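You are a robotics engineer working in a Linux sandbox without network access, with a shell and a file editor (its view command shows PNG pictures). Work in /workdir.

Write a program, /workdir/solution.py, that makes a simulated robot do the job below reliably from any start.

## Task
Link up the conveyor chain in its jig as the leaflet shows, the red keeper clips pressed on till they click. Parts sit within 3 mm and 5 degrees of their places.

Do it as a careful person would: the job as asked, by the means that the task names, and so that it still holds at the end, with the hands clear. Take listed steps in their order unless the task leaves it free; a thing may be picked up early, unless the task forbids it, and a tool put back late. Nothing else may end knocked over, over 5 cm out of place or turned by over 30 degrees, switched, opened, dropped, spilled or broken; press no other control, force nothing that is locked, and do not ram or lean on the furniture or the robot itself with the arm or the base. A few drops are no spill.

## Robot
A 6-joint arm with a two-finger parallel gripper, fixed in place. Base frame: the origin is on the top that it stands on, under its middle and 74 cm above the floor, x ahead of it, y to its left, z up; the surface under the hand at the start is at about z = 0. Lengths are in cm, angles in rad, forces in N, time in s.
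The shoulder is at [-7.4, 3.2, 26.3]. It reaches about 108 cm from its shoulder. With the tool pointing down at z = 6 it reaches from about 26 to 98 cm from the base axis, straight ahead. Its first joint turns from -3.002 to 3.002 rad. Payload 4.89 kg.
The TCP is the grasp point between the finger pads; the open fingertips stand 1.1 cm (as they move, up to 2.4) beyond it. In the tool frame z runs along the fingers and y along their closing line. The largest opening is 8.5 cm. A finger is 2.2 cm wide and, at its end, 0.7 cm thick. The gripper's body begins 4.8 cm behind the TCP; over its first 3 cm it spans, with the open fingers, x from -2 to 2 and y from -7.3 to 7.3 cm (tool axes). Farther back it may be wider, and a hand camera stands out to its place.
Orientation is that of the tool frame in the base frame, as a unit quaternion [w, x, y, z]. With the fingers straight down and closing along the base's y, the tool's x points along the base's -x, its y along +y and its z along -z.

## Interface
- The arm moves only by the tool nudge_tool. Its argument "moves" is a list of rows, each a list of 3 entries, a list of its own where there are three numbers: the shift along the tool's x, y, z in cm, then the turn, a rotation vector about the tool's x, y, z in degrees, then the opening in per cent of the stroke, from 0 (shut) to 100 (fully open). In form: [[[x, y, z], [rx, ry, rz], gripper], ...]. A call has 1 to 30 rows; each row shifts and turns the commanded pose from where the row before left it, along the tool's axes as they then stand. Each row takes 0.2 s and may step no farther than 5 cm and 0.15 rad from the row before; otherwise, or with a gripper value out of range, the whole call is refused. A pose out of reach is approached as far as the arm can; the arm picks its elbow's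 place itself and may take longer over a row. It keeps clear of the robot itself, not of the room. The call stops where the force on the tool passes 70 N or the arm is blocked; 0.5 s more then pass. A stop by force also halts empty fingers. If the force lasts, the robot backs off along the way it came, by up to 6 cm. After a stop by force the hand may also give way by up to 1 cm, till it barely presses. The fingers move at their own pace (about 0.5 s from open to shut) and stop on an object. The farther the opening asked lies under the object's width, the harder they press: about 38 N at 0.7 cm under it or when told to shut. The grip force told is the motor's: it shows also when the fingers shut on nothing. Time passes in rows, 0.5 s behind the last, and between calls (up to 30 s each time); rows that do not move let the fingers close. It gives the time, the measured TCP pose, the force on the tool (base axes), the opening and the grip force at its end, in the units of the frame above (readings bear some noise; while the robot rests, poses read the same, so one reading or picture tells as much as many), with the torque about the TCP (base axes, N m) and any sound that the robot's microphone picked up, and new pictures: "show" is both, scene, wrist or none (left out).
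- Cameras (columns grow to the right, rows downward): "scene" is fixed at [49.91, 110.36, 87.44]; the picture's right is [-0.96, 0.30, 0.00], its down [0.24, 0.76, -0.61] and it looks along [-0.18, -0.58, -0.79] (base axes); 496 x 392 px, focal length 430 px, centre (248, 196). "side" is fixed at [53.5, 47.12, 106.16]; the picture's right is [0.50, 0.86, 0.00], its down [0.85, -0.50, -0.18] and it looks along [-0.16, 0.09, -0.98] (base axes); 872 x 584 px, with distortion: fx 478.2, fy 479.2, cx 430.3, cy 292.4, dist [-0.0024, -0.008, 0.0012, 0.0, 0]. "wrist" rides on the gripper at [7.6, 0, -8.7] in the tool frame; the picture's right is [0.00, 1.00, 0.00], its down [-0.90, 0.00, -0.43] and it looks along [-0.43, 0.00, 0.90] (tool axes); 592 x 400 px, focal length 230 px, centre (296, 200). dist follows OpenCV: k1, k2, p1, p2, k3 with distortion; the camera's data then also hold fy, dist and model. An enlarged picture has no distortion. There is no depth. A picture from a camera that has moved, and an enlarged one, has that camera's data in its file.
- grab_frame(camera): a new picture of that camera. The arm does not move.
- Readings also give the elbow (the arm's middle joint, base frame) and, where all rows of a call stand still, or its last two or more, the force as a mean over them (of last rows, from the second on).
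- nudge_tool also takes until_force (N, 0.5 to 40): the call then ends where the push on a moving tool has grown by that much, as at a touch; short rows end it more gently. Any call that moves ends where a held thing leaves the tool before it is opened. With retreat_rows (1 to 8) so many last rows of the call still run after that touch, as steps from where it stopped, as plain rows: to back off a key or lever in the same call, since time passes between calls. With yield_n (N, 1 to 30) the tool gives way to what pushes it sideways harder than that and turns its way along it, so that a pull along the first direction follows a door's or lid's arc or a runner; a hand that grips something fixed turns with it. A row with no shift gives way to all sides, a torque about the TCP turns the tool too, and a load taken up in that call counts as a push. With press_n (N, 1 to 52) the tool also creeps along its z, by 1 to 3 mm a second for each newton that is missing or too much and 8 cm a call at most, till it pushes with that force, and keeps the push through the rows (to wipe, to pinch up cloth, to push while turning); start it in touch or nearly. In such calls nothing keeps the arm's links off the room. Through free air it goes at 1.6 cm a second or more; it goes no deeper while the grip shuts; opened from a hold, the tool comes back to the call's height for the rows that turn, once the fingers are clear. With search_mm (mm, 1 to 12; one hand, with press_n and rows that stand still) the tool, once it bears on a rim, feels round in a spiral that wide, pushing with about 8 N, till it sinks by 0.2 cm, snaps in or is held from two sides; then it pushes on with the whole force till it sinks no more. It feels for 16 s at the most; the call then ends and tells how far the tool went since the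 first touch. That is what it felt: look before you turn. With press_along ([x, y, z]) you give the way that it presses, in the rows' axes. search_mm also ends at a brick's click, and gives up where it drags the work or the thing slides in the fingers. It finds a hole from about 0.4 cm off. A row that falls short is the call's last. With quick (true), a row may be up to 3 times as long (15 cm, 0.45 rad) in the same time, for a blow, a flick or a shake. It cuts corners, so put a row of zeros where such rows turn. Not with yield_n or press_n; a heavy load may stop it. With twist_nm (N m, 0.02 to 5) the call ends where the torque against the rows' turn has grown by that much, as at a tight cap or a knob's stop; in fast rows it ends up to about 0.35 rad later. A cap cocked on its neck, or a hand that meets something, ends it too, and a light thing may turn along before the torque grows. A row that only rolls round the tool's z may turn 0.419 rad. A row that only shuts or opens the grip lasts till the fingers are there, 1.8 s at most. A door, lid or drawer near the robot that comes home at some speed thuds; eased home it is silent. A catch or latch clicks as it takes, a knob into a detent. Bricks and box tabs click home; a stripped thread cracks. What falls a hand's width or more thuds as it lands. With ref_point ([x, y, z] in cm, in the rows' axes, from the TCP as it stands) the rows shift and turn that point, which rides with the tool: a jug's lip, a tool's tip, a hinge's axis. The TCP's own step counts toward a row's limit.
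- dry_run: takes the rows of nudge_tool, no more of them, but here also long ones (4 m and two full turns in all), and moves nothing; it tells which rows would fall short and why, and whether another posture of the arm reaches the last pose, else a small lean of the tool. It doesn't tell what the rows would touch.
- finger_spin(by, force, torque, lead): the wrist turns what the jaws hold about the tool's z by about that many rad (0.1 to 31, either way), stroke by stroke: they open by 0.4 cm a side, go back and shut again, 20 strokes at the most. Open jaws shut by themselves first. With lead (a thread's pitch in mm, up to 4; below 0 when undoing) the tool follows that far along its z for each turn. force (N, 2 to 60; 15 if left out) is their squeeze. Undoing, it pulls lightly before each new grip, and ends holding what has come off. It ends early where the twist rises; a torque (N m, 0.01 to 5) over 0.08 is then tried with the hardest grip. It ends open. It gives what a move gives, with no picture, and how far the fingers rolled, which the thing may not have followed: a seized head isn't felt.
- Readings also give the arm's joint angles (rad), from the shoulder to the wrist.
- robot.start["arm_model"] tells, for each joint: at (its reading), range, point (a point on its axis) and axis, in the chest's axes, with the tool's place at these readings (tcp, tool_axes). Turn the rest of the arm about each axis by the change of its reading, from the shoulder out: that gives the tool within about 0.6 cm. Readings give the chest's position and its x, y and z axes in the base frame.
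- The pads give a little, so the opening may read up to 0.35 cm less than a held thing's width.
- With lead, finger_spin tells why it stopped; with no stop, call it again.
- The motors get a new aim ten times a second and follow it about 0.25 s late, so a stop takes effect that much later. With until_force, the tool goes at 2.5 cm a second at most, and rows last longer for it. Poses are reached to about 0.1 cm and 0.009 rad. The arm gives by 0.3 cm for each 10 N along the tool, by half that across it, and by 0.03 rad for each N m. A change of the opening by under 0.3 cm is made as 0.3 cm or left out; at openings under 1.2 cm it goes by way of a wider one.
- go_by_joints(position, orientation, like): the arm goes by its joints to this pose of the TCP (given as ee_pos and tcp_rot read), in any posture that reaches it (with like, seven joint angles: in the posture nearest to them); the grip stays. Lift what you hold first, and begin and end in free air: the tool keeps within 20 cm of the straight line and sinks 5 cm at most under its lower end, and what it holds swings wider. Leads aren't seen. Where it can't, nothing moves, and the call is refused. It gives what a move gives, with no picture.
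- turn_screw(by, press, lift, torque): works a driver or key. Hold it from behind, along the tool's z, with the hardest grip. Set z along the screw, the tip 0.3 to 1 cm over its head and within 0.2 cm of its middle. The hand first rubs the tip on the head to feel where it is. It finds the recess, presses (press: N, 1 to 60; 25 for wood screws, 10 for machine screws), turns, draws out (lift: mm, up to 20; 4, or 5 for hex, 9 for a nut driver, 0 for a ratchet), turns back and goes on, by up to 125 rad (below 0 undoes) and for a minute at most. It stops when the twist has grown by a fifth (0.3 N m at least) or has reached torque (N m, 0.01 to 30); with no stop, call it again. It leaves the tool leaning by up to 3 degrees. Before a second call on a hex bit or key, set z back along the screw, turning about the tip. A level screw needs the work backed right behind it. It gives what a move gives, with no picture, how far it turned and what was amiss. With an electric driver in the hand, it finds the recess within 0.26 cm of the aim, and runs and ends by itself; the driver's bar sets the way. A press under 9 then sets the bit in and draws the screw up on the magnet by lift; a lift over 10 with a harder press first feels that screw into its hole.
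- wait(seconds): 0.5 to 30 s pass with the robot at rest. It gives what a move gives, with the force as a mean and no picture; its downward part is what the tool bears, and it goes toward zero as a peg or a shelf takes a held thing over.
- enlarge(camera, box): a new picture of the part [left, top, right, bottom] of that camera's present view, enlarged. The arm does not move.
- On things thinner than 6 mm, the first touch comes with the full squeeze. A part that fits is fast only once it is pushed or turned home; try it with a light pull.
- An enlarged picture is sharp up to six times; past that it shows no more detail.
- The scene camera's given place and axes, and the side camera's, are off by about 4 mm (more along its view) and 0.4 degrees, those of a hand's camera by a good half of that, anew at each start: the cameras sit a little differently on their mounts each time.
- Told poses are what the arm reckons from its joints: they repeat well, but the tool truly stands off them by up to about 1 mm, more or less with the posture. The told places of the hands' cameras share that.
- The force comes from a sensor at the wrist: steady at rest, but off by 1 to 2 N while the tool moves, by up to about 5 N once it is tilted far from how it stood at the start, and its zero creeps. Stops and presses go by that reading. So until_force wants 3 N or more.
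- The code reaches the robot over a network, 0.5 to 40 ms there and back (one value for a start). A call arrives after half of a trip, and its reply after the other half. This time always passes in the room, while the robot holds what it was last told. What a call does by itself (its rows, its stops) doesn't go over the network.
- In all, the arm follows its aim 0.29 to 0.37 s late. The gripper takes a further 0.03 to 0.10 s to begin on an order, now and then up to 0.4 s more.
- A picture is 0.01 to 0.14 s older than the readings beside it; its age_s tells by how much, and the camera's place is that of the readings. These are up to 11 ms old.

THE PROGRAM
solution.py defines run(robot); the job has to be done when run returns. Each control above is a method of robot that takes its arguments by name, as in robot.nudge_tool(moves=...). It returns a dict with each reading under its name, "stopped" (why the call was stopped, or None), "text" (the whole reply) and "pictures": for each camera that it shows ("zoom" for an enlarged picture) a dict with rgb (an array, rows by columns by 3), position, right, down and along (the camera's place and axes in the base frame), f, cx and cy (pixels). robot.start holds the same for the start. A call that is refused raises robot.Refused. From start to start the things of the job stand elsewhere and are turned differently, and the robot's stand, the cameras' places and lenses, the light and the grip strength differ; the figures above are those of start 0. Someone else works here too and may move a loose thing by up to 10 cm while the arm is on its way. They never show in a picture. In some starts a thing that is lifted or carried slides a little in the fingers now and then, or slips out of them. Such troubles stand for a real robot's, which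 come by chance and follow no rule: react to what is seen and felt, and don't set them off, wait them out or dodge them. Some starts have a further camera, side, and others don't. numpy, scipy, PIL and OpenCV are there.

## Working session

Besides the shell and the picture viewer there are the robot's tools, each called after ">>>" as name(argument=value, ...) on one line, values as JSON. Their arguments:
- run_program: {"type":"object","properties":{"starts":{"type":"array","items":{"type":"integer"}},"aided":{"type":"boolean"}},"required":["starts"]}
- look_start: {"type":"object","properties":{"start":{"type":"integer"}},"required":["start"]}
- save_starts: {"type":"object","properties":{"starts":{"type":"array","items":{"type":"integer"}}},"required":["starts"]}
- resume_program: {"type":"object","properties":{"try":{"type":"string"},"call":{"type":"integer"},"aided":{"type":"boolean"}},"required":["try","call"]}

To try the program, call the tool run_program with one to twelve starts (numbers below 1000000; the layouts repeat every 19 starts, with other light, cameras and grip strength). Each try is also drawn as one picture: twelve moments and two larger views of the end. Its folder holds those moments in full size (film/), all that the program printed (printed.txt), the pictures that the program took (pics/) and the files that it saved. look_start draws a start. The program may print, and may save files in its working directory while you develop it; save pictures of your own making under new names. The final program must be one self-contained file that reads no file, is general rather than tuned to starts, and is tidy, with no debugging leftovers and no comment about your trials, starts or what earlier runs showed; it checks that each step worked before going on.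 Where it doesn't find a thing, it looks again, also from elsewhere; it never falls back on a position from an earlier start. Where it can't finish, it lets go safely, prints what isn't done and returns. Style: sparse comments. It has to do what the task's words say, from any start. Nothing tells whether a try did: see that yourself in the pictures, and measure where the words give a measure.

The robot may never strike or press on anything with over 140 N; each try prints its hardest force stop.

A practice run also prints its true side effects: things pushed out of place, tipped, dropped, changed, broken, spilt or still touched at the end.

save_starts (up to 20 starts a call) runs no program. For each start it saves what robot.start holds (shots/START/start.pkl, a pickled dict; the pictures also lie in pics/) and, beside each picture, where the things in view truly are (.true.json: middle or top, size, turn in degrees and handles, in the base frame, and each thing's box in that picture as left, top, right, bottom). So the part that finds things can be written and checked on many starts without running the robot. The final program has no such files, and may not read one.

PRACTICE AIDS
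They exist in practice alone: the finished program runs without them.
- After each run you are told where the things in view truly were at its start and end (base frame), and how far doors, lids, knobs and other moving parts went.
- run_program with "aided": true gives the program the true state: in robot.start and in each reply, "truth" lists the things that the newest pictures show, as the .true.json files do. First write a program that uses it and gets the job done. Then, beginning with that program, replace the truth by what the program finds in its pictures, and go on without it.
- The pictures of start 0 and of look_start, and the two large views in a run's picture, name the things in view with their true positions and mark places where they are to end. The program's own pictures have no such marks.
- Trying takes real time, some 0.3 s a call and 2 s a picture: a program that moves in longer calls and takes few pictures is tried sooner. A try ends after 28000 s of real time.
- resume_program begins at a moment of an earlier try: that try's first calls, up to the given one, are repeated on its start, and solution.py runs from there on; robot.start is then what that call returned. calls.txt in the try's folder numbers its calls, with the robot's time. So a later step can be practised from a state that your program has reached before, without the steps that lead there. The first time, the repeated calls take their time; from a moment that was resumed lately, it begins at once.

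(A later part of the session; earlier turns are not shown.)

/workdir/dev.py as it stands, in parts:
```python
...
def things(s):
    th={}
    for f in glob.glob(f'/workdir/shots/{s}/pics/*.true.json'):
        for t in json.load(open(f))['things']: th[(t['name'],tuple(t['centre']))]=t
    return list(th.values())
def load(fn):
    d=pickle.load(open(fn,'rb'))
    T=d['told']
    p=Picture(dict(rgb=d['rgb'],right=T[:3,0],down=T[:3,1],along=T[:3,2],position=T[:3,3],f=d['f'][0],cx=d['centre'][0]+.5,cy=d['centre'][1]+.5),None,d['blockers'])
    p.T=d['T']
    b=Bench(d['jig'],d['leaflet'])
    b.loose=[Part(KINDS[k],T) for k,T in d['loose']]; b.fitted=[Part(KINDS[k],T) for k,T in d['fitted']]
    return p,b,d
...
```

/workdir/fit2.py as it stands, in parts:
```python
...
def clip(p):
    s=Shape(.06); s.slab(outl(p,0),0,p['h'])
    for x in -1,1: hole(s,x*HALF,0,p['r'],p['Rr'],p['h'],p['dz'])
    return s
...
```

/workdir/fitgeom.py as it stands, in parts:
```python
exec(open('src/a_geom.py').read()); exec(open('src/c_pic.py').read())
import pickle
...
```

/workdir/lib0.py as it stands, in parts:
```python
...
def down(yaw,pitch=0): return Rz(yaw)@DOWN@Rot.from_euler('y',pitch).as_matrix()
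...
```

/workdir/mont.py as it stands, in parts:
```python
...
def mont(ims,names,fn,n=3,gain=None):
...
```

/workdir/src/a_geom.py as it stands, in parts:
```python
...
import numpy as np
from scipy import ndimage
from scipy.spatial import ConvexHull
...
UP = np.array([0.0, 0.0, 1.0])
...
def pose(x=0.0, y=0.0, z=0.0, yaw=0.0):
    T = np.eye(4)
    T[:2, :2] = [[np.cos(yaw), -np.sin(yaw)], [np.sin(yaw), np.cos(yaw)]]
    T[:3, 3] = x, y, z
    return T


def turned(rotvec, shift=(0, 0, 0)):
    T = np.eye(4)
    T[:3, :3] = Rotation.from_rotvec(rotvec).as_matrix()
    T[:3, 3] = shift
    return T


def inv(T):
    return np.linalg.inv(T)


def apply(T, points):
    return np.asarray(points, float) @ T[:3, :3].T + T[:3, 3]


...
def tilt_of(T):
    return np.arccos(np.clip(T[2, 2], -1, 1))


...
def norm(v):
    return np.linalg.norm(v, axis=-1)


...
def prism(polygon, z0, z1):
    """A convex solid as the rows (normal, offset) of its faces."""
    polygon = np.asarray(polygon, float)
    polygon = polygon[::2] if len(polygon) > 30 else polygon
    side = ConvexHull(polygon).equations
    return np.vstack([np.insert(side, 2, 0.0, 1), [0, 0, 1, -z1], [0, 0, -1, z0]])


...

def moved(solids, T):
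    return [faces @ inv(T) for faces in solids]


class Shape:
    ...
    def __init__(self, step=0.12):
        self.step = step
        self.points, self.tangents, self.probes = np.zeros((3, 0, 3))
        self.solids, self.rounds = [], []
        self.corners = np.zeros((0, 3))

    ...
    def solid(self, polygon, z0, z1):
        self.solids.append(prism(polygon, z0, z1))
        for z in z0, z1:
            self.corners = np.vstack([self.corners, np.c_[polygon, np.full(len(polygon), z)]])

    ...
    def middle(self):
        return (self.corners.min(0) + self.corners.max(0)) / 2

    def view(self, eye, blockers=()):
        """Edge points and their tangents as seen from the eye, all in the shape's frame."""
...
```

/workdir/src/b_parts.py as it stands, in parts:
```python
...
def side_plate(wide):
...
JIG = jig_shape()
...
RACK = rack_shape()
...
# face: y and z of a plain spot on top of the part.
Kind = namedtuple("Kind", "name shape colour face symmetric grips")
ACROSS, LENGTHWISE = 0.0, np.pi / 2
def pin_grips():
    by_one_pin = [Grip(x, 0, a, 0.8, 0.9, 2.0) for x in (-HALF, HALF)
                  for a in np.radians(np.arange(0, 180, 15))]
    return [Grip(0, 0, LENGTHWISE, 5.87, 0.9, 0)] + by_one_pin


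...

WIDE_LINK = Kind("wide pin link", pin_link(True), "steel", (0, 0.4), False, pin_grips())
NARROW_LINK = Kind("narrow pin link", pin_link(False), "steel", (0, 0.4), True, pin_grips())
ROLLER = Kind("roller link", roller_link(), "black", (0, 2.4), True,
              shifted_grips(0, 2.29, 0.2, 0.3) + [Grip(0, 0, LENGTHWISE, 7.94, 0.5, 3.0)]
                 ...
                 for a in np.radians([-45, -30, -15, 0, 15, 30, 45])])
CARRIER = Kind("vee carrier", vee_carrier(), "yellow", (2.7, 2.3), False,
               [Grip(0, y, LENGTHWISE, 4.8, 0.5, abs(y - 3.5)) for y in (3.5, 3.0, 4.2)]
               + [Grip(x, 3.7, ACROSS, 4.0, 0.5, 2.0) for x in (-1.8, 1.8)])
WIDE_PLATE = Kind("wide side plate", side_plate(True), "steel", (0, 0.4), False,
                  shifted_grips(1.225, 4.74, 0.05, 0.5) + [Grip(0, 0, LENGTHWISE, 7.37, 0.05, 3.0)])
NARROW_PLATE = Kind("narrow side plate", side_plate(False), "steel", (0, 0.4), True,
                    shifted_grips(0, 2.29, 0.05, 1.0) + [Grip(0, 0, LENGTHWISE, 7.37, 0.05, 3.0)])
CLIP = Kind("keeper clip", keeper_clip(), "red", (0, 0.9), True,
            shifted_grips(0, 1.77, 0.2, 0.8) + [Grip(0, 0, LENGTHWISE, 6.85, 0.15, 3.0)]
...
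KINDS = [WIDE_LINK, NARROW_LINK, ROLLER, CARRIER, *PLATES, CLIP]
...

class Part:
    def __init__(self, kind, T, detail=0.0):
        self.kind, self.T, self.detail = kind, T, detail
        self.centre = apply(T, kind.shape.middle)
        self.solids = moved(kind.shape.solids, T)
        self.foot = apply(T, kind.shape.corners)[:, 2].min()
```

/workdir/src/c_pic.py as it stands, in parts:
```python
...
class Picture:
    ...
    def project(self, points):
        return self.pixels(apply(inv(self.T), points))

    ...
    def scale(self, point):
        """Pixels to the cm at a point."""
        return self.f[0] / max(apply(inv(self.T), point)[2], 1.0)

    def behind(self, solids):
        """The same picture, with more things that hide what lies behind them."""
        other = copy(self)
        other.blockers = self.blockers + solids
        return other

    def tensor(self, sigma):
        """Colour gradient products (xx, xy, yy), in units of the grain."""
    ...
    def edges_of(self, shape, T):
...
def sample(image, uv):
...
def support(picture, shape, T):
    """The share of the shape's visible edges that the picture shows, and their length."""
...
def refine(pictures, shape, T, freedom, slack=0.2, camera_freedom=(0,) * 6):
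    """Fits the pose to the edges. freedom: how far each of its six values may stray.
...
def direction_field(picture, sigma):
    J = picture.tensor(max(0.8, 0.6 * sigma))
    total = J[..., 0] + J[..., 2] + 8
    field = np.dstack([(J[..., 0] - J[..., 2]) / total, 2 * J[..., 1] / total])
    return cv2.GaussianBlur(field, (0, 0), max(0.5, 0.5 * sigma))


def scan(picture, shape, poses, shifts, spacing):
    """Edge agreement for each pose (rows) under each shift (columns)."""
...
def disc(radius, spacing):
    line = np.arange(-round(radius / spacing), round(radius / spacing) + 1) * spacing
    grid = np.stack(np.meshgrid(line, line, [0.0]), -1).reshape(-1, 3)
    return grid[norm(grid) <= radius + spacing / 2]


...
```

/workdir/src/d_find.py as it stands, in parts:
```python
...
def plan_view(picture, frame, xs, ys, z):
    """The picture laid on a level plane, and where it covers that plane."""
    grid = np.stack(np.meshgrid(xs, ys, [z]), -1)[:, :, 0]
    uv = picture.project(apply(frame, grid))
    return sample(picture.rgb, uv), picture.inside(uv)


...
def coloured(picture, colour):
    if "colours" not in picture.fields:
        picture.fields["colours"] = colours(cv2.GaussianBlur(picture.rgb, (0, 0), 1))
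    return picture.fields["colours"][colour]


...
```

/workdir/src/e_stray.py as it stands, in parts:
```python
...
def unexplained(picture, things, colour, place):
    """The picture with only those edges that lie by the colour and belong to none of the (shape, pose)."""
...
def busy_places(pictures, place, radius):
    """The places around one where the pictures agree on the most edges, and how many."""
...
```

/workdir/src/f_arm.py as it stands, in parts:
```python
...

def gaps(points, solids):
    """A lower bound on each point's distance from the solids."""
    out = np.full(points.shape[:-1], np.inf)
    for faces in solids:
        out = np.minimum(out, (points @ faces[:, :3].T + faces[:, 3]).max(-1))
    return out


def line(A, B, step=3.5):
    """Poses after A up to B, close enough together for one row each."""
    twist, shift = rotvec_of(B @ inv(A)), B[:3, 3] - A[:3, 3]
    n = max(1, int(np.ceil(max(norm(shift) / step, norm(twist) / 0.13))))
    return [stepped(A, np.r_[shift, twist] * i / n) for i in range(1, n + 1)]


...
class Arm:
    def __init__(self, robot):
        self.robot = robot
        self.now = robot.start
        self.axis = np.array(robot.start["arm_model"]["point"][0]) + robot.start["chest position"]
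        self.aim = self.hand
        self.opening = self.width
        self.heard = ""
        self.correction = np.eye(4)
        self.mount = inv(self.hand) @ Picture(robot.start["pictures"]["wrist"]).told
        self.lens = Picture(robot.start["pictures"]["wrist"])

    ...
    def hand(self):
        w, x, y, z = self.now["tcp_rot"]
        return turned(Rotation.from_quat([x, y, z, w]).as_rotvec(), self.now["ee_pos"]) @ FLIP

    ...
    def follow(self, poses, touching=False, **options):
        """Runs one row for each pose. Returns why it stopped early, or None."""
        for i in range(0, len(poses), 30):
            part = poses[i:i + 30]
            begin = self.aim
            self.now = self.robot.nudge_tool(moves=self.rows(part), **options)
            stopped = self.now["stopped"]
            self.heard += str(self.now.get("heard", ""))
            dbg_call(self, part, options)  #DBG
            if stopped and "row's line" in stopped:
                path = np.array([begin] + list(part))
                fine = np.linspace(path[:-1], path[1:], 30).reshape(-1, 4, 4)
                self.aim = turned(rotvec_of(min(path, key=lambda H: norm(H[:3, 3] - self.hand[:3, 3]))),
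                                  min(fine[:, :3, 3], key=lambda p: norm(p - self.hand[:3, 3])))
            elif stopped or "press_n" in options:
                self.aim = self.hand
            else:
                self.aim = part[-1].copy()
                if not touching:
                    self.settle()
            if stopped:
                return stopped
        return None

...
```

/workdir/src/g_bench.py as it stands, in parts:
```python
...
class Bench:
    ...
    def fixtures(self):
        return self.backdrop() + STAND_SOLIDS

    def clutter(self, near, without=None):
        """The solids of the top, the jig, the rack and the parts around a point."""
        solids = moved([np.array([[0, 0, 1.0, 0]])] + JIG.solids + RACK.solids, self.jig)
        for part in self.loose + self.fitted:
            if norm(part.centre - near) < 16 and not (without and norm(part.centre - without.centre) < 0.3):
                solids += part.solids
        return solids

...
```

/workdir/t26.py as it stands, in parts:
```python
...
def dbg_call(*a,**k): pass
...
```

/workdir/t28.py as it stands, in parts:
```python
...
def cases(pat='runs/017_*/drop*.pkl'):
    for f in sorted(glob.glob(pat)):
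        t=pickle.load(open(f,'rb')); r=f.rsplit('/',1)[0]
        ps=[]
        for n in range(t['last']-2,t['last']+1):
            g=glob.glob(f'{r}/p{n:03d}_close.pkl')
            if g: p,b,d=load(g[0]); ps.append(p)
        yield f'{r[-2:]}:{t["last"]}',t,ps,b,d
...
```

View /workdir/tmp/a.png

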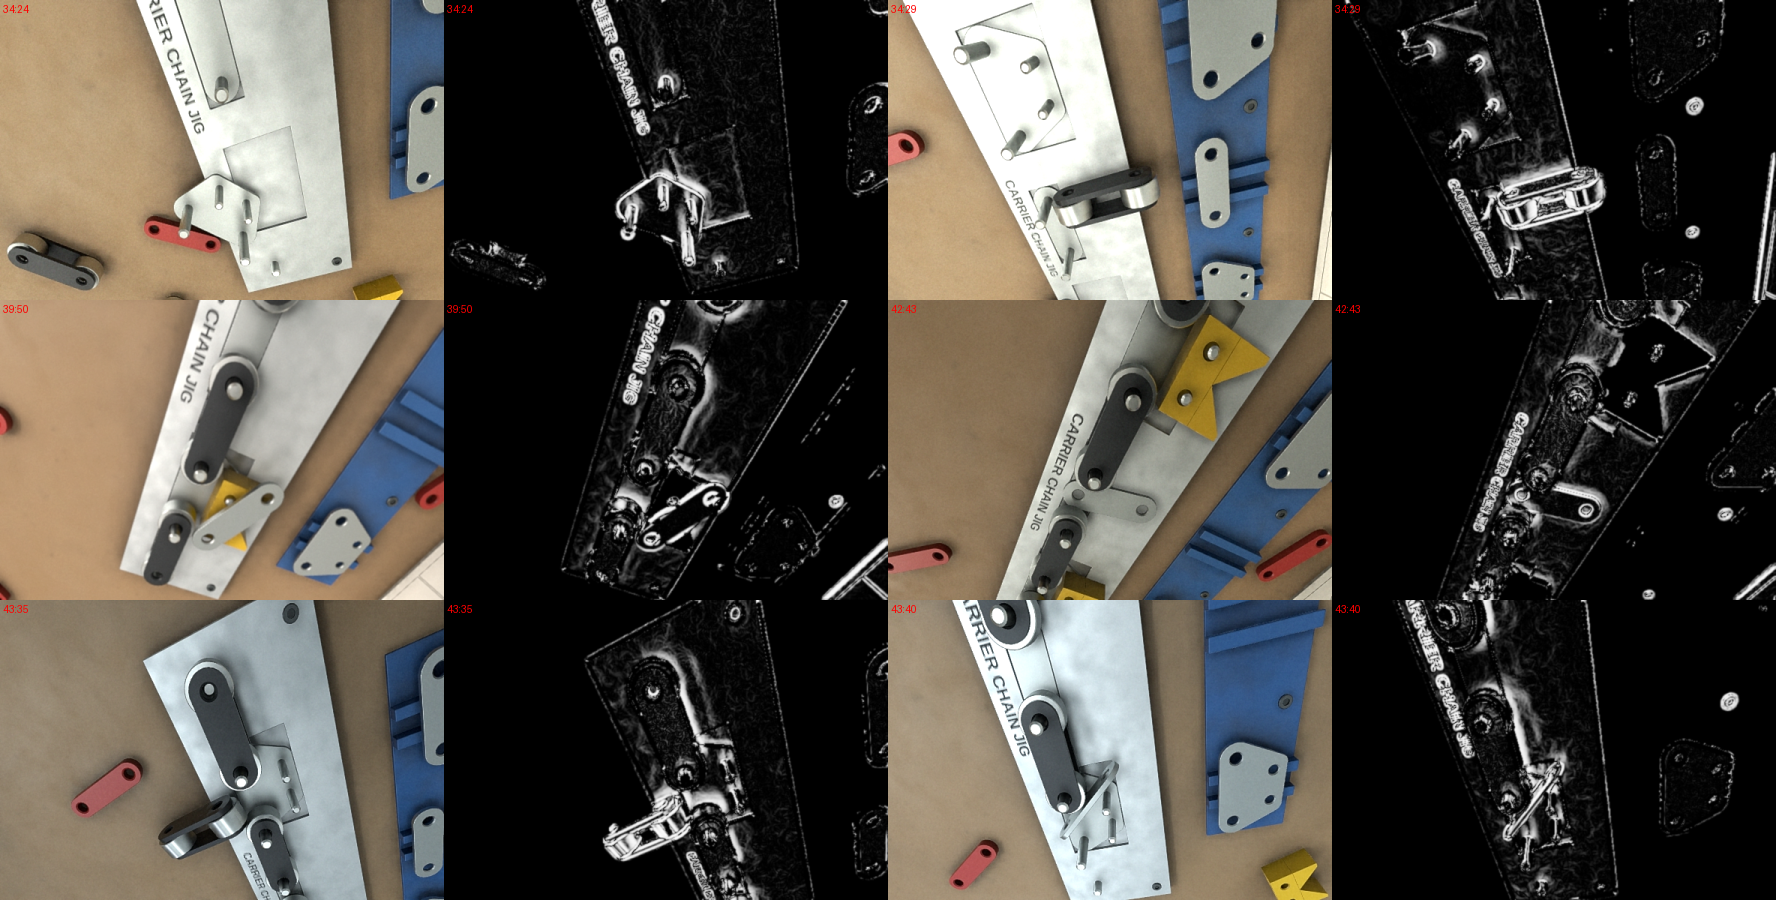

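```bash
cd /workdir; cat >> src/e_stray.py <<'E'


@lru_cache(None)
def silhouettes(shape, cell, reach, count=260, spins=48):
    """For attitudes of the shape in front of a camera: the poses, and the edges' cells and directions."""
    z = 1 - (2 * np.arange(count) + 1) / count
    around = np.exp(2.39996j * np.arange(count)) * np.sqrt(1 - z * z)
    spin = np.exp(2j * np.pi * np.arange(spins) / spins)[:, None]
    poses, templates = [], []
    for toward in np.c_[around.real, around.imag, z]:
        R = turned(Rotation.align_vectors([-UP], [toward])[0].as_rotvec()) @ pose(*-shape.middle)
        points, tangents = shape.view(shape.middle + 23 * toward)
        points, tangents = apply(R, points), tangents @ R[:3, :3].T @ (1, 1j, 0)
        keep = abs(tangents) > 0.3
        places = spin * (points @ (1, 1j, 0) / (1 + points[:, 2] / 23))[keep] / cell
        template = np.zeros((spins, 2 * reach + 1, 2 * reach + 1), np.complex64)
        rows, columns = (np.clip(v.round().astype(int) + reach, 0, 2 * reach) for v in (places.imag, places.real))
        template[np.arange(spins)[:, None], rows, columns] = -(spin * tangents[keep] / abs(tangents[keep])) ** 2
        templates.append(sparse.csr_matrix(template.view(np.float32).reshape(spins, -1)))
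        poses += [pose(yaw=a) @ R for a in np.angle(spin[:, 0])]
    return np.array(poses), sparse.vstack(templates)


def attitudes(picture, kind, place, count):
    """The poses within a few cm of the place that one picture favours; their distance stays open."""
    cell, reach, stray = 0.25, 18, 17
    ahead = (place - picture.eye) / norm(place - picture.eye)
    frame = turned(Rotation.align_vectors([ahead], [picture.T[:3, 2]])[0].as_rotvec()) @ picture.T
    frame[:3, 3] = place
    line = np.arange(-reach - stray, reach + stray + 1) * cell
    grid = apply(frame, np.stack(np.meshgrid(line, line, [0.0]), -1)[:, :, 0])
    field = sample(direction_field(picture, 0.6 * cell * picture.scale(place)), picture.project(grid))
    windows = np.lib.stride_tricks.sliding_window_view(field, (2 * stray + 1,) * 2, (0, 1))
    windows = windows.reshape(-1, (2 * stray + 1) ** 2)
    poses, templates = silhouettes(kind.shape, cell, reach)
    toward = -poses[:, 2, :3]
    some = np.flatnonzero(((toward[:, 2] > -0.1) | (not kind.reversible)) & ((toward[:, 0] > -0.1) | (not kind.symmetric)))
    scores = templates[some] @ windows - 0.1 * np.sqrt(templates[some].power(2).sum(1).A) ** 2
    found = []
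    for i in np.argsort(-scores.max(1))[:2000]:
        row, column = divmod(scores[i].argmax(), 2 * stray + 1)
        T = frame @ pose((column - stray) * cell, (row - stray) * cell) @ poses[some[i]]
        if all(apart(kind, T, other) > 1.0 for other in found):
            found.append(T)
            if len(found) == count:
                break
    return found


def equals(kind, T):
    """The poses in which a part looks the same."""
    pivot = pose(0, 0, kind.shape.middle[2])
    turns = [[0, 0, 0]] + [[0, np.pi, 0]] * kind.reversible + [[0, 0, np.pi]] * kind.symmetric
    turns += [[np.pi, 0, 0]] * (kind.reversible and kind.symmetric)
    return [T @ pivot @ turned(turn) @ inv(pivot) for turn in turns]


def apart(kind, A, B):
    """How far the part's points lie apart in two poses."""
    points = kind.shape.middle + np.diag([3.0, 2.0, 2.0])
    return min(norm(apply(A, points) - apply(T, points)).max() for T in equals(kind, B))


def find_stray(pictures, kind, place, solids):
    """The part of the kind near the place, in any attitude among the solids, and its support."""
    shape, rough = kind.shape, []
    body = np.vstack([shape.points[::6], shape.middle])
    for picture in pictures:
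        for T in attitudes(picture, kind, place, 14):
            ray = apply(T, shape.middle) - picture.eye
            shifts = np.outer(np.arange(-5, 3.5, 0.2), ray / norm(ray))
            scores = sum(scan(p, shape, [T], shifts, 0.3)[0] * support(p, shape, T)[1] for p in pictures)
            scores *= gaps(apply(T, body) + shifts[:, None], solids).min(1) > -0.7
            rough.append((scores.max(), pose(*shifts[scores.argmax()]) @ T))
    tried, fits = [], []
    for _, T in sorted(rough, key=lambda r: -r[0]):
        if len(tried) < 10 and all(apart(kind, T, other) > 0.7 for other in tried):
            tried.append(T)
            for slack in 0.3, 0.12:
                T = refine(pictures, shape, T, [1, 1, 1, 0.3, 0.3, 0.3], slack)
            shares, lengths = np.array([support(p, shape, T) for p in pictures]).T
            gap = gaps(apply(T, body), solids).min()
            fits.append(((shares - 0.2) @ lengths, shares @ lengths / max(lengths.sum(), 1), gap, T))
    return sorted(fits, key=lambda f: -f[0])
E
python - <<'E'
p='src/a_geom.py'; s=open(p).read()
s=s.replace("from scipy import ndimage","from scipy import ndimage, sparse"); open(p,'w').write(s)
p='src/b_parts.py'; s=open(p).read()
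s=s.replace('''Kind = namedtuple("Kind", "name shape colour face symmetric grips")''','''# symmetric: the same after half a turn; reversible: the same upside down.
Kind = namedtuple("Kind", "name shape colour face symmetric reversible grips")''')
s=s.replace("False, pin_grips()","False, False, pin_grips()").replace("True, pin_grips()","True, False, pin_grips()")
s=s.replace("(0, 2.4), True,","(0, 2.4), True, True,").replace("(2.7, 2.3), False,","(2.7, 2.3), False, True,").replace('''side_plate(True), "steel", (0, 0.4), False,''','''side_plate(True), "steel", (0, 0.4), False, True,''').replace('''side_plate(False), "steel", (0, 0.4), True,''','''side_plate(False), "steel", (0, 0.4), True, True,''').replace("(0, 0.9), True,","(0, 0.9), True, True,")
open(p,'w').write(s)
E
cat > t29.py <<'E'
import sys; a=sys.argv[1:]; sys.argv=sys.argv[:1]
exec(open('t28.py').read())
for name,t,ps,b,d in cases(a[0] if a else 'runs/017_*/drop*.pkl'):
    kind=KINDS[t['kind']]; t0=time.time()
    things_=[(JIG,b.jig),(RACK,b.jig)]+[(q.kind.shape,q.T) for q in b.loose+b.fitted]
    us=[]
    for p in ps:
        u=unexplained(p,things_,kind.colour,d['place']); u.masks=p.blockers+b.fixtures(); us.append(u)
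    pl,de=busy_places(us,d['place'],10)
    print(name,kind.name,'tilt',t['tilt'],'yaw',t['yaw'])
    for q in pl[:2]:
        fits=find_stray(us,kind,q,b.clutter(q))
        print('   ',round(norm((q-t['centre'])[:2]),1),' | '.join(f"ev {e:.0f} sh {s:.2f} gap {g:.2f} err {norm(apply(T,kind.shape.middle)-t['centre']):.2f} tilt {np.degrees(tilt_of(T)):.0f}" for e,s,g,T in fits[:3]),round(time.time()-t0))
E
python t29.py
```

```text
34:24 wide pin link tilt 0 yaw 42.0
    1.8 ev 69 sh 0.54 gap -0.03 err 0.09 tilt 0 | ev 69 sh 0.54 gap -0.03 err 0.09 tilt 0 | ev 69 sh 0.54 gap -0.03 err 0.09 tilt 0 7
    8.9 ev -4 sh 0.16 gap 0.01 err 9.99 tilt 159 | ev -6 sh 0.14 gap -0.53 err 10.95 tilt 146 | ev -8 sh 0.13 gap -0.73 err 6.53 tilt 154 13
34:29 roller link tilt 89 yaw 91.0
    0.7 ev 76 sh 0.54 gap 0.05 err 0.06 tilt 90 | ev 76 sh 0.54 gap 0.05 err 0.06 tilt 90 | ev 76 sh 0.54 gap 0.05 err 0.06 tilt 90 6
    10.2 ev -10 sh 0.16 gap -0.14 err 5.01 tilt 80 | ev -12 sh 0.15 gap 0.03 err 4.98 tilt 94 | ev -12 sh 0.15 gap -0.02 err 5.04 tilt 87 12
34:34 vee carrier tilt 90 yaw 62.0
    0.1 ev 57 sh 0.58 gap -0.03 err 0.08 tilt 90 | ev 20 sh 0.36 gap -0.03 err 0.07 tilt 90 | ev 13 sh 0.29 gap -0.03 err 0.30 tilt 90 5
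39:50 narrow side plate tilt 11 yaw 104.0
    2.9 ev 35 sh 0.51 gap 0.16 err 0.09 tilt 10 | ev 35 sh 0.51 gap 0.16 err 0.09 tilt 10 | ev 35 sh 0.51 gap 0.16 err 0.09 tilt 10 5
    2.8 ev 35 sh 0.51 gap 0.15 err 0.09 tilt 10 | ev 35 sh 0.51 gap 0.16 err 0.09 tilt 10 | ev 35 sh 0.51 gap 0.15 err 0.09 tilt 11 8
39:55 keeper clip tilt 42 yaw -98.0
    1.0 ev 31 sh 0.49 gap -0.02 err 0.13 tilt 41 | ev 31 sh 0.49 gap -0.03 err 0.13 tilt 41 | ev 30 sh 0.49 gap -0.01 err 0.13 tilt 41 4
39:60 keeper clip tilt 21 yaw 91.0
    1.6 ev 44 sh 0.61 gap 0.05 err 0.12 tilt 21 | ev 43 sh 0.61 gap 0.05 err 0.12 tilt 21 | ev 43 sh 0.61 gap 0.05 err 0.12 tilt 21 4
    9.4 ev 2 sh 0.23 gap -0.62 err 10.05 tilt 91 | ev -4 sh 0.14 gap -0.99 err 9.66 tilt 21 | ev -4 sh 0.15 gap -0.41 err 9.62 tilt 1 8
42:43 narrow side plate tilt 180 yaw 57.0
    3.1 ev 28 sh 0.52 gap -0.12 err 0.10 tilt 2 | ev 28 sh 0.52 gap -0.12 err 0.10 tilt 2 | ev 28 sh 0.52 gap -0.12 err 0.10 tilt 2 4
42:48 keeper clip tilt 0 yaw 44.0
    1.7 ev 28 sh 0.52 gap -0.04 err 0.07 tilt 1 | ev 28 sh 0.52 gap -0.04 err 0.07 tilt 1 | ev 28 sh 0.52 gap -0.04 err 0.07 tilt 1 4
    13.3 ev -10 sh 0.00 gap -0.60 err 11.44 tilt 83 | ev -10 sh 0.00 gap -0.67 err 11.44 tilt 49 | ev -10 sh 0.00 gap -0.59 err 11.44 tilt 112 8
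42:53 keeper clip tilt 22 yaw -130.0
    0.1 ev 40 sh 0.59 gap -0.02 err 0.13 tilt 22 | ev 40 sh 0.59 gap -0.02 err 0.13 tilt 22 | ev 39 sh 0.59 gap -0.02 err 0.13 tilt 22 4
43:35 roller link tilt 89 yaw -168.0
    2.2 ev 71 sh 0.52 gap -0.05 err 0.10 tilt 89 | ev 71 sh 0.52 gap -0.05 err 0.10 tilt 89 | ev 70 sh 0.51 gap -0.06 err 0.10 tilt 91 6
43:40 narrow side plate tilt 90 yaw 42.0
    0.7 ev 30 sh 0.46 gap 0.00 err 0.12 tilt 98 | ev 21 sh 0.38 gap 0.01 err 0.63 tilt 76 | ev 17 sh 0.43 gap -0.62 err 0.80 tilt 82 4
43:45 vee carrier tilt 180 yaw -135.0
    0.3 ev 69 sh 0.70 gap 0.05 err 0.05 tilt 1 | ev 69 sh 0.70 gap 0.05 err 0.05 tilt 1 | ev 69 sh 0.70 gap 0.05 err 0.05 tilt 1 5
    15.6 ev -4 sh 0.00 gap 2.94 err 20.86 tilt 95 | ev -4 sh 0.00 gap 2.03 err 20.92 tilt 84 | ev -5 sh 0.00 gap 2.42 err 20.91 tilt 97 9
44:38 vee carrier tilt 0 yaw 39.0
    0.7 ev 49 sh 0.54 gap 0.12 err 0.12 tilt 0 | ev 49 sh 0.54 gap 0.12 err 0.12 tilt 0 | ev 49 sh 0.54 gap 0.12 err 0.12 tilt 0 5
    11.6 ev -1 sh 0.19 gap -0.67 err 13.24 tilt 84 | ev -1 sh 0.18 gap -1.80 err 13.79 tilt 85 | ev -5 sh 0.15 gap -0.31 err 12.89 tilt 1 10
44:43 narrow side plate tilt 0 yaw -147.0
    11.2 ev 0 sh 0.21 gap -0.62 err 12.75 tilt 16 | ev 0 sh 0.00 gap -0.61 err 14.11 tilt 6 | ev 0 sh 0.00 gap -0.59 err 13.73 tilt 9 4
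    1.5 ev 39 sh 0.54 gap 0.04 err 0.18 tilt 1 | ev 39 sh 0.54 gap 0.04 err 0.18 tilt 1 | ev 39 sh 0.54 gap 0.04 err 0.18 tilt 1 8
44:48 keeper clip tilt 0 yaw -92.0
    1.4 ev 34 sh 0.54 gap 0.05 err 0.13 tilt 1 | ev 34 sh 0.54 gap 0.05 err 0.13 tilt 1 | ev 34 sh 0.54 gap 0.05 err 0.13 tilt 1 4
45:58 narrow side plate tilt 180 yaw -81.0
    3.4 ev 54 sh 0.68 gap -0.01 err 0.09 tilt 1 | ev 54 sh 0.68 gap -0.01 err 0.09 tilt 1 | ev 54 sh 0.68 gap -0.01 err 0.09 tilt 1 5
    12.1 ev 3 sh 0.48 gap -1.31 err 9.72 tilt 77 | ev -0 sh 0.19 gap -0.71 err 16.36 tilt 59 | ev -0 sh 0.20 gap 0.39 err 7.64 tilt 108 9
```

```bash
cd /workdir; sed -i 's/fits\[:3\]/fits[:1]/' t29.py; python t29.py 'runs/016_*/drop*.pkl'; python - <<'E'
import sys; sys.argv=sys.argv[:1]
exec(open('t28.py').read())
p,b,d=load('runs/017_start34/p002_cal.pkl')
rgb,_=plan_view(p,b.jig,np.arange(-21,21,.04),np.arange(7.5,-4,-.04),1.2)
ims=[np.clip(rgb,0,255).astype(np.uint8)]
p,b,d=load('runs/017_start34/p028_close.pkl')
rgb,_=plan_view(p,b.jig,np.arange(-21,21,.04),np.arange(18,6.5,-.04),.3)
ims.append(np.clip(rgb,0,255).astype(np.uint8))
mont(ims,['jig','rack'],'tmp/a.png',1)
E
```

```text
31:38 vee carrier tilt 180 yaw 72.0
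    0.4 ev 50 sh 0.69 gap 0.10 err 0.07 tilt 1 6
31:47 keeper clip tilt 90 yaw 112.0
    0.8 ev 44 sh 0.62 gap 0.22 err 0.23 tilt 91 5
    8.9 ev 2 sh 0.23 gap -0.29 err 10.98 tilt 18 9
33:45 vee carrier tilt 16 yaw 150.0
    0.6 ev 36 sh 0.54 gap 0.13 err 0.24 tilt 16 6
33:51 narrow side plate tilt 15 yaw 64.0
    3.4 ev 56 sh 0.64 gap -0.08 err 0.18 tilt 14 4
    2.1 ev 56 sh 0.64 gap -0.08 err 0.18 tilt 14 8
33:57 keeper clip tilt 0 yaw -73.0
    1.0 ev 50 sh 0.69 gap -0.00 err 0.19 tilt 3 4
35:26 wide pin link tilt 85 yaw 113.0
    1.3 ev 59 sh 0.53 gap -0.02 err 0.14 tilt 85 7
35:32 roller link tilt 92 yaw -67.0
    1.5 ev 79 sh 0.57 gap -0.11 err 0.24 tilt 87 6
35:38 vee carrier tilt 90 yaw 99.0
    0.5 ev 30 sh 0.65 gap -0.00 err 0.20 tilt 92 4
36:27 roller link tilt 180 yaw -99.0
    2.4 ev 95 sh 0.73 gap -0.02 err 0.10 tilt 1 6
    2.4 ev 95 sh 0.74 gap -0.02 err 0.10 tilt 1 11
36:33 narrow side plate tilt 0 yaw 119.0
    5.9 ev 15 sh 0.39 gap -0.60 err 0.95 tilt 10 4
    6.9 ev 2 sh 0.24 gap -0.72 err 7.16 tilt 79 7
36:39 vee carrier tilt 90 yaw 33.0
    0.3 ev 27 sh 0.62 gap -0.19 err 0.31 tilt 95 5
40:43 vee carrier tilt 158 yaw 5.0
    0.3 ev 51 sh 0.54 gap 0.02 err 0.08 tilt 23 5
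40:49 narrow side plate tilt 90 yaw 179.0
    2.0 ev 32 sh 0.61 gap -0.39 err 0.35 tilt 91 4
    9.1 ev 2 sh 0.23 gap -0.58 err 5.00 tilt 92 8
40:55 keeper clip tilt 180 yaw 21.0
    1.2 ev 47 sh 0.67 gap -0.07 err 0.12 tilt 2 4
46:53 keeper clip tilt 22 yaw -45.0
    2.2 ev 45 sh 0.63 gap 0.05 err 0.12 tilt 19 4
46:59 keeper clip tilt 0 yaw -13.0
    1.4 ev 51 sh 0.71 gap 0.00 err 0.13 tilt 0 4
46:65 keeper clip tilt 0 yaw -22.0
    1.5 ev 51 sh 0.71 gap 0.02 err 0.12 tilt 3 4
    6.1 ev 47 sh 0.72 gap -0.03 err 8.09 tilt 1 8
```

View /workdir/tmp/a.png

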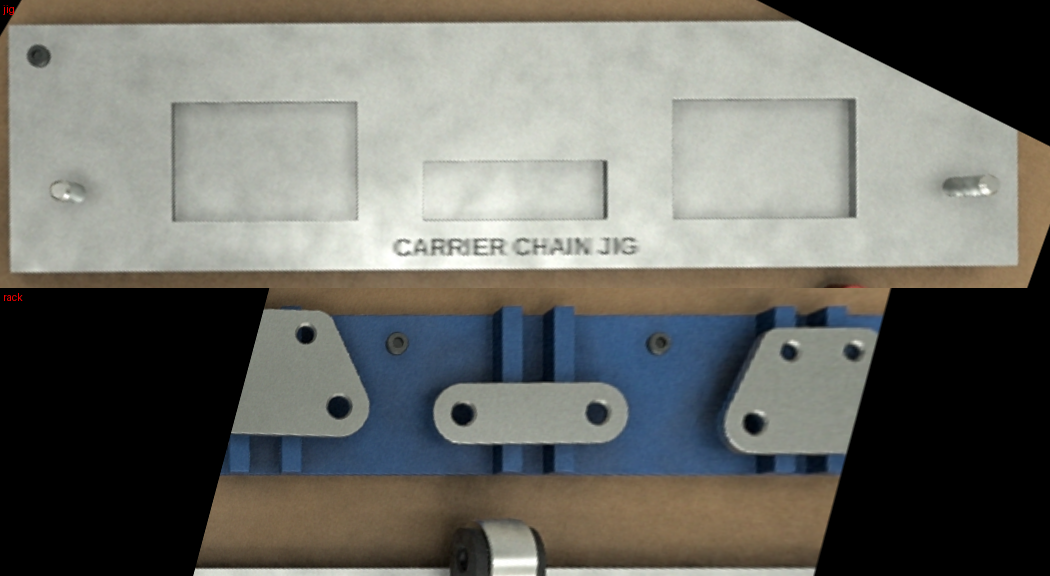

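```bash
cd /workdir; for r in runs/015_* runs/017_*; do f=$r/log.txt; [ -f $f ] || f=$r/printed.txt; grep -n "left the tool\|] pick \|left the fingers" $f | grep -v TROUBLE | grep -B1 -A1 "left the" | cut -c1-150 | sed "s/^/${r: -2} /"; done | sed 's/F \[.*w / /; s/the held thing.*//' | cut -c1-120
```

```text
24 138:[138| 488] pick vee carrier [10.082 32.215  1.144] 39.476 [0.    3.5   1.571 4.8   0.5   0.   ] cost 0.001 open 6
24 142:[143| 494]    call 6 {} t 392.3 hand [10.15 32.06  9.09]  6: 
24 157:stopped in row 6: 
24 161:[147| 504] pick vee carrier [ 8.962 35.081  1.144] 50.325 [0.    3.5   1.571 4.8   0.5   0.   ] cost 0.0 open 6.4
24 175:[163| 538] pick vee carrier [ 4.    76.354  1.144] 113.944 [0.    3.5   1.571 4.8   0.5   0.   ] cost 0.0 open 6.
24 179:[168| 545]    call 6 {} t 450.5 hand [ 4.27 76.49  9.19]  6: 
24 194:stopped in row 6: 
24 198:[171| 555] pick vee carrier [ 3.875 76.288  1.144] 114.314 [0.    3.5   1.571 4.8   0.5   0.   ] cost 0.0 open 6.
24 --
24 290:[258| 753] pick keeper clip [47.265 75.172  0.444] -62.189 [0.   0.   0.   1.77 0.2  0.  ] cost 0.0 open 3.37 dir
24 294:[264| 766]    call 10 {} t 663.8 hand [22.38 65.21  9.05]  10: 
24 309:stopped in row 10: 
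24 313:[267| 773] pick keeper clip [30.59  67.336  0.444] -94.486 [0.   0.   0.   1.77 0.2  0.  ] cost 0.0 open 3.37 dir
26 31:[ 28| 281] pick wide pin link [ 9.585 32.551  2.055] 156.887 [0.    0.    1.571 5.87  0.9   0.   ] cost 0.0 open 7
26 35:[ 33| 287]    call 6 {} t 133.9 hand [10.02 33.63  8.91]  5: 
26 49:stopped in row 5: 
26 53:[ 36| 314] pick wide pin link [42.834 36.449  2.055] 21.097 [0.    0.    1.571 5.87  0.9   0.   ] cost 0.0 open 7.
26 --
26 95:[ 80| 405] pick roller link [42.251 84.234  1.205] 84.244 [0.   0.   0.   2.29 0.2  0.  ] cost 2.629 open 3.89 dir
26 99:[ 85| 411]    call 6 {} t 263.8 hand [42.21 83.73  9.24]  6: 
26 113:stopped in row 6: 
26 117:[ 88| 436] pick roller link [25.139 90.425  1.205] -65.656 [0.   0.   0.   2.29 0.2  0.  ] cost 2.629 open 3.89 d
27 70:[ 70| 359] pick roller link [ 47.142 -41.746   1.197] 37.885 [0.   0.   0.   2.29 0.2  0.  ] cost 0.0 open 3.89 di
27 74:[ 75| 367]    call 6 {} t 232.4 hand [ 47.24 -41.69   9.13]  6: 
27 88:stopped in row 6: 
27 92:[ 78| 391] pick roller link [ 43.686 -37.146   1.197] 50.658 [0.   0.   0.   2.29 0.2  0.  ] cost 0.0 open 3.89 di
27 --
27 162:[148| 538] pick vee carrier [ 76.36  -43.21    1.147] -39.717 [0.    3.5   1.571 4.8   0.5   0.   ] cost 0.0 open
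27 166:[154| 545]    call 8 {} t 431.4 hand [ 71.26 -30.15   9.14]  5: 
27 180:stopped in row 5: 
27 184:[157| 555] pick vee carrier [ 74.077 -36.485   1.147] -41.61 [1.8 3.7 0.  4.  0.5 2. ] cost 4.0 open 5.6 direct F
28 118:[116| 548] pick roller link [ 81.799 -52.219   1.221] 79.983 [0.   0.   0.   2.29 0.2  0.  ] cost 2.629 open 3.89
28 122:[121| 554]    call 6 {} t 397.1 hand [ 81.95 -51.74   9.25]  6: 
28 136:stopped in row 6: 
28 140:[124| 569] pick roller link [ 81.762 -52.279   1.221] 71.632 [0.   0.   0.   2.29 0.2  0.  ] cost 2.629 open 3.89
30 87:[ 84| 358] pick roller link [ 19.212 -45.448   1.173] -8.28 [0.   0.   0.   2.29 0.2  0.  ] cost 0.001 open 3.89 d
30 91:[ 90| 368]    call 20 {} t 259.6 hand [ 43.38 -44.26   9.18]  10: 
30 105:stopped in row 10: 
30 109:[ 93| 393] pick roller link [ 37.534 -37.678   1.173] -34.549 [0.   0.   0.   2.29 0.2  0.  ] cost 0.0 open 3.89 
32 98:[103| 363] pick roller link [72.659  1.553  1.101] 1.58 [0.   0.   0.   2.29 0.2  0.  ] cost 0.0 open 3.89 direct 
32 102:[109| 372]    call 14 {} t 306.1 hand [ 53.92 -13.34   9.08]  8: 
32 126:[135| 483] pick roller link [ 80.982 -33.937   1.101] 56.707 [0.   0.   0.   2.29 0.2  0.  ] cost 0.0 open 3.89 d
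41 15:[ 13| 149] pick narrow pin link [21.158 24.343  2.026] 57.382 [0.    0.    1.571 5.87  0.9   0.   ] cost 3.048 ope
41 19:[ 19| 157]    call 20 {} t 88.0 hand [60.19 19.43  9.58]  16: 
45 47:[ 42| 279] pick wide pin link [42.69  36.499  2.043] 21.502 [0.    0.    1.571 5.87  0.9   0.   ] cost 0.0 open 7.
45 51:[ 47| 287]    call 6 {} t 182.9 hand [43.11 35.32  9.25]  6: 
45 55:[ 51| 303] pick wide pin link [43.249 33.358  2.043] 18.048 [0.    0.    1.571 5.87  0.9   0.   ] cost 0.0 open 7.
45 --
45 175:[187| 564] pick vee carrier [40.535 28.035  1.143] -141.568 [0.    3.5   1.571 4.8   0.5   0.   ] cost 0.0 open 6
45 179:[192| 570]    call 6 {} t 529.3 hand [40.38 28.09  9.13]  6: 
45 183:[196| 580] pick vee carrier [40.456 28.183  1.143] -141.996 [0.    3.5   1.571 4.8   0.5   0.   ] cost 0.0 open 6
```

```bash
cd /workdir; cp -r src old/src_b; cat > src/e_stray.py <<'E'


# ---------------------------------------------------------------- parts that have fallen

def equals(kind, T):
    """The poses in which a part looks the same."""
    pivot = pose(0, 0, kind.shape.middle[2])
    turns = [[0, 0, 0]] + [[0, np.pi, 0]] * kind.reversible + [[0, 0, np.pi]] * kind.symmetric
    turns += [[np.pi, 0, 0]] * (kind.reversible and kind.symmetric)
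    return [T @ pivot @ turned(turn) @ inv(pivot) for turn in turns]


def apart(kind, A, B):
    """How far the part's points lie apart in two poses."""
    points = kind.shape.middle + np.diag([3.0, 2.0, 2.0])
    return min(norm(apply(A, points) - apply(T, points)).max() for T in equals(kind, B))


def distinct(kind, scored, spacing, count):
    """The best of the (score, pose) that differ by the spacing."""
    poses = []
    for _, T in sorted(scored, key=lambda s: -s[0]):
        if len(poses) < count and all(apart(kind, T, other) > spacing for other in poses):
            poses.append(T)
    return poses


def unexplained(picture, things, colour, place):
    """The picture with only those edges that lie by the colour and belong to none of the (shape, pose)."""
    scale = picture.scale(place)
    picture = picture.behind([s for shape, T in things for s in moved(shape.solids, T)])
    known = np.zeros(picture.rgb.shape[:2] + (2,), np.float32)
    for shape, T in things:
        _, uv, normals = picture.edges_of(shape, T)
        column, row = uv.round().astype(int).T
        known[row, column] = normals
    distance, nearest = ndimage.distance_transform_edt(~known.any(2), return_indices=True)
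    nx, ny = np.moveaxis(known[tuple(nearest)], -1, 0)
    xx, xy, yy = np.moveaxis(picture.tensor(1.2), -1, 0)
    explained = (distance < 0.2 * scale) & (xx * nx * nx + 2 * xy * nx * ny + yy * ny * ny > 0.8 * (xx + yy))
    patch = ndimage.binary_opening(coloured(picture, colour if colour in ("red", "yellow") else "grey"))
    near = ndimage.distance_transform_edt(~patch) < 0.25 * scale
    picture.fields = {}
    picture.wanted = (near & ~explained).astype(np.float32)[..., None]
    return picture


@lru_cache(2)
def silhouettes(shape, cell, reach, count=260, spins=48):
    """For all attitudes of the shape before a camera: the poses, and the edge directions cell by cell."""
    z = 1 - (2 * np.arange(count) + 1) / count
    around = np.exp(2.39996j * np.arange(count)) * np.sqrt(1 - z * z)
    spin = np.exp(2j * np.pi * np.arange(spins) / spins)[:, None]
    poses, templates = [], []
    for toward in np.c_[around.real, around.imag, z]:
        R = turning(toward, -UP) @ pose(*-shape.middle)
        points, tangents = shape.view(shape.middle + 23 * toward)
        points, tangents = apply(R, points), tangents @ R[:3, :3].T @ (1, 1j, 0)
        keep = abs(tangents) > 0.3
        places = spin * (points @ (1, 1j, 0) / (1 + points[:, 2] / 23))[keep] / cell
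        rows, columns = np.clip(np.round([places.imag, places.real]).astype(int) + reach, 0, 2 * reach)
        template = np.zeros((spins, 2 * reach + 1, 2 * reach + 1), np.complex64)
        template[np.arange(spins)[:, None], rows, columns] = -(spin * np.sign(tangents[keep])) ** 2
        templates.append(sparse.csr_matrix(template.view(np.float32).reshape(spins, -1)))
        poses += [pose(yaw=a) @ R for a in np.angle(spin[:, 0])]
    return np.array(poses), sparse.vstack(templates).tocsr()


def attitudes(picture, kind, place):
    """Scored poses within 4 cm of the place that one picture favours; their distance stays open."""
    cell, reach, stray = 0.25, 18, 17
    frame = turning(picture.T[:3, 2], place - picture.eye) @ picture.T
    frame[:3, 3] = place
    line = np.arange(-reach - stray, reach + stray + 1) * cell
    grid = apply(frame, np.stack(np.meshgrid(line, line, [0.0]), -1)[:, :, 0])
    field = sample(direction_field(picture, 0.6 * cell * picture.scale(place)), picture.project(grid))
    if norm(field).sum() < 30:
        return []
    windows = np.lib.stride_tricks.sliding_window_view(field, (2 * stray + 1,) * 2, (0, 1))
    poses, templates = silhouettes(kind.shape, cell, reach)
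    x, _, z = -poses[:, 2, :3].T
    some = ((z > -0.1) | (not kind.reversible)) & ((x > -0.1) | (not kind.symmetric))
    poses, templates = poses[some], templates[some]
    scores = templates @ windows.reshape(-1, (2 * stray + 1) ** 2)
    rows, columns = np.array(np.divmod(scores.argmax(1), 2 * stray + 1)) - stray
    scores = scores.max(1) - 0.1 * np.ravel(templates.power(2).sum(1))
    return [(scores[i], frame @ pose(columns[i] * cell, rows[i] * cell) @ poses[i])
            for i in np.argsort(-scores)[:60]]


def joint_support(pictures, shape, T):
    """The share of the shape's visible edges that the pictures show, and their length in all."""
    shares, lengths = np.array([support(picture, shape, T) for picture in pictures]).T
    return shares @ lengths / max(lengths.sum(), 1), lengths.sum()


def find_stray(pictures, kind, place, solids):
    """The evidence for a part of the kind around the place, lying anyhow among the solids, and its pose."""
    shape, rough = kind.shape, []
    for picture in pictures:
        scored = [s for shift in disc(9.5, 6.5) for s in attitudes(picture, kind, place + shift)]
        for T in distinct(kind, scored, 1.0, 20):
            ray = apply(T, shape.middle) - picture.eye
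            shifts = np.outer(np.arange(-5, 3.5, 0.2), ray / norm(ray))
            scores = sum(scan(p, shape, [T], shifts, 0.3)[0] * support(p, shape, T)[1] for p in pictures)
            scores *= gaps(apply(T, shape.points[::6]) + shifts[:, None], solids).min(1) > -0.7
            rough.append((scores.max(), pose(*shifts[scores.argmax()]) @ T))
    best = (0.0, None)
    for T in distinct(kind, rough, 0.7, 12):
        for slack in 0.3, 0.12:
            T = refine(pictures, shape, T, [1, 1, 1, 0.3, 0.3, 0.3], slack)
        share, length = joint_support(pictures, shape, T)
        if share > 0.33 and -0.45 < gaps(apply(T, shape.points[::3]), solids).min() < 0.8:
            best = max(best, ((share - 0.2) * length / len(pictures), min(equals(kind, T), key=tilt_of)),
                       key=lambda b: b[0])
    return best
E
python - <<'E'
p='src/a_geom.py'; s=open(p).read()
s=s.replace('''def inv(T):''','''def turning(a, b):
    """The shortest turn from one direction to another."""
    return turned(Rotation.align_vectors([b], [a])[0].as_rotvec())


def inv(T):''')
s=s.replace('''def moved(solids, T):''','''def gaps(points, solids):
    """A lower bound on each point's distance from the solids."""
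    out = np.full(points.shape[:-1], np.inf)
    for faces in solids:
        out = np.minimum(out, (points @ faces[:, :3].T + faces[:, 3]).max(-1))
    return out


def moved(solids, T):''')
s=s.replace("        self.solids, self.rounds = [], []\n","        self.solids, self.rounds, self.boxes = [], [], []\n")
s=s.replace('''        self.solids.append(prism(polygon, z0, z1))
''','''        self.solids.append(prism(polygon, z0, z1))
        self.boxes.append([(*polygon.min(0), z0), (*polygon.max(0), z1)])
''')
open(p,'w').write(s)

p='src/b_parts.py'; s=open(p).read()
old=s[s.index("class Part:"):]
s=s.replace(old,'''class Part:
    """detail: how well it was seen. A stray lies neither flat on the top nor on its rails."""

    def __init__(self, kind, T, detail=0.0, stray=False):
        self.kind, self.T, self.detail, self.stray = kind, T, detail, stray
        self.centre = apply(T, kind.shape.middle)
        self.solids = moved(kind.shape.solids, T)
        self.foot = apply(T, kind.shape.corners)[:, 2].min()
''')
open(p,'w').write(s)

p='src/f_arm.py'; s=open(p).read()
old=s[s.index("def gaps(points"):s.index("def line(A, B")]
s=s.replace(old,'')
s=s.replace('''        self.heard = ""
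''','''        self.heard = ""
        self.trail = [self.aim]
''')
s=s.replace('''            dbg_call(self, part, options)  #DBG
''','''            dbg_call(self, part, options)  #DBG
            reached = np.argmin([norm(H[:3, 3] - self.hand[:3, 3]) for H in part])
            self.trail = (self.trail + list(part[:reached + 1]))[-4:]
''')
open(p,'w').write(s)
E
python - <<'E'
import numpy as np; print(np.__version__, np.sign(3+4j))
E
grep -h "heard" runs/015_start19/*.txt runs/015_start20/*.txt | cut -c1-260 | head -8; python - <<'E'
exec(open('/workdir/dev.py').read())
for s in [37,38]+[x for x in range(47,65) if x!=59]:
    print(s,[(t['name'][:8],t['tilt'],t['foot_top_z']) for t in things(s) if t['name']!='leaflet' and (t['tilt'] or t['foot_top_z'][0] not in (0.0,1.2) or ('plate' in t['name'])!=(t['foot_top_z'][0]>1))],len(things(s)),list(pickle.load(open(f'/workdir/shots/{s}/start.pkl','rb'))['pictures']))
E
```

```text
2.3.5 (0.6+0.8j)
[216| 674]    call 15 {'until_force': 28} t 549.0 hand [22.46 55.01  6.54] F [-0.5 -0.5  1.3] w 1.76 stopped in row 14: the force on the tool changed by as much as was ask {'heard': 'snap'}
[218| 677]   heard snap
[230| 701]    call 15 {'until_force': 28} t 576.5 hand [22.53 45.04  6.54] F [-0.5  0.   1.5] w 1.79 stopped in row 13: the force on the tool changed by as much as was ask {'heard': 'snap'}
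[232| 704]   heard snap
[248| 748]    call 15 {'until_force': 28} t 614.3 hand [22.59 65.23  6.55] F [-1.1 -0.1  1.4] w 1.79 stopped in row 15: the force on the tool changed by as much as was ask {'heard': 'snap'}
[250| 750]   heard snap
[228| 685]    call 15 {'until_force': 28} t 571.7 hand [ 58.4  -19.53   6.52] F [-0.4  0.2  1.1] w 1.78 stopped in row 14: the force on the tool changed by as much as was ask {'heard': 'snap'}
[230| 687]   heard snap
37 [] 15 ['scene', 'wrist', 'side']
38 [] 16 ['scene', 'wrist', 'side']
47 [('narrow s', 14, [0.3, 2.4]), ('wide sid', 14, [0.3, 2.5])] 16 ['scene', 'wrist', 'side']
48 [] 16 ['scene', 'wrist', 'side']
49 [] 15 ['scene', 'wrist', 'side']
50 [] 16 ['scene', 'wrist', 'side']
51 [] 15 ['scene', 'wrist', 'side']
52 [] 16 ['scene', 'wrist', 'side']
53 [] 16 ['scene', 'wrist', 'side']
54 [] 15 ['scene', 'wrist', 'side']
55 [] 16 ['scene', 'wrist', 'side']
56 [] 15 ['scene', 'wrist', 'side']
57 [] 15 ['scene', 'wrist', 'side']
58 [] 16 ['scene', 'wrist', 'side']
60 [] 16 ['scene', 'wrist', 'side']
61 [] 16 ['scene', 'wrist', 'side']
62 [] 15 ['scene', 'wrist', 'side']
63 [('narrow s', 14, [0.3, 2.5])] 16 ['scene', 'wrist', 'side']
64 [] 15 ['scene', 'wrist', 'side']
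```

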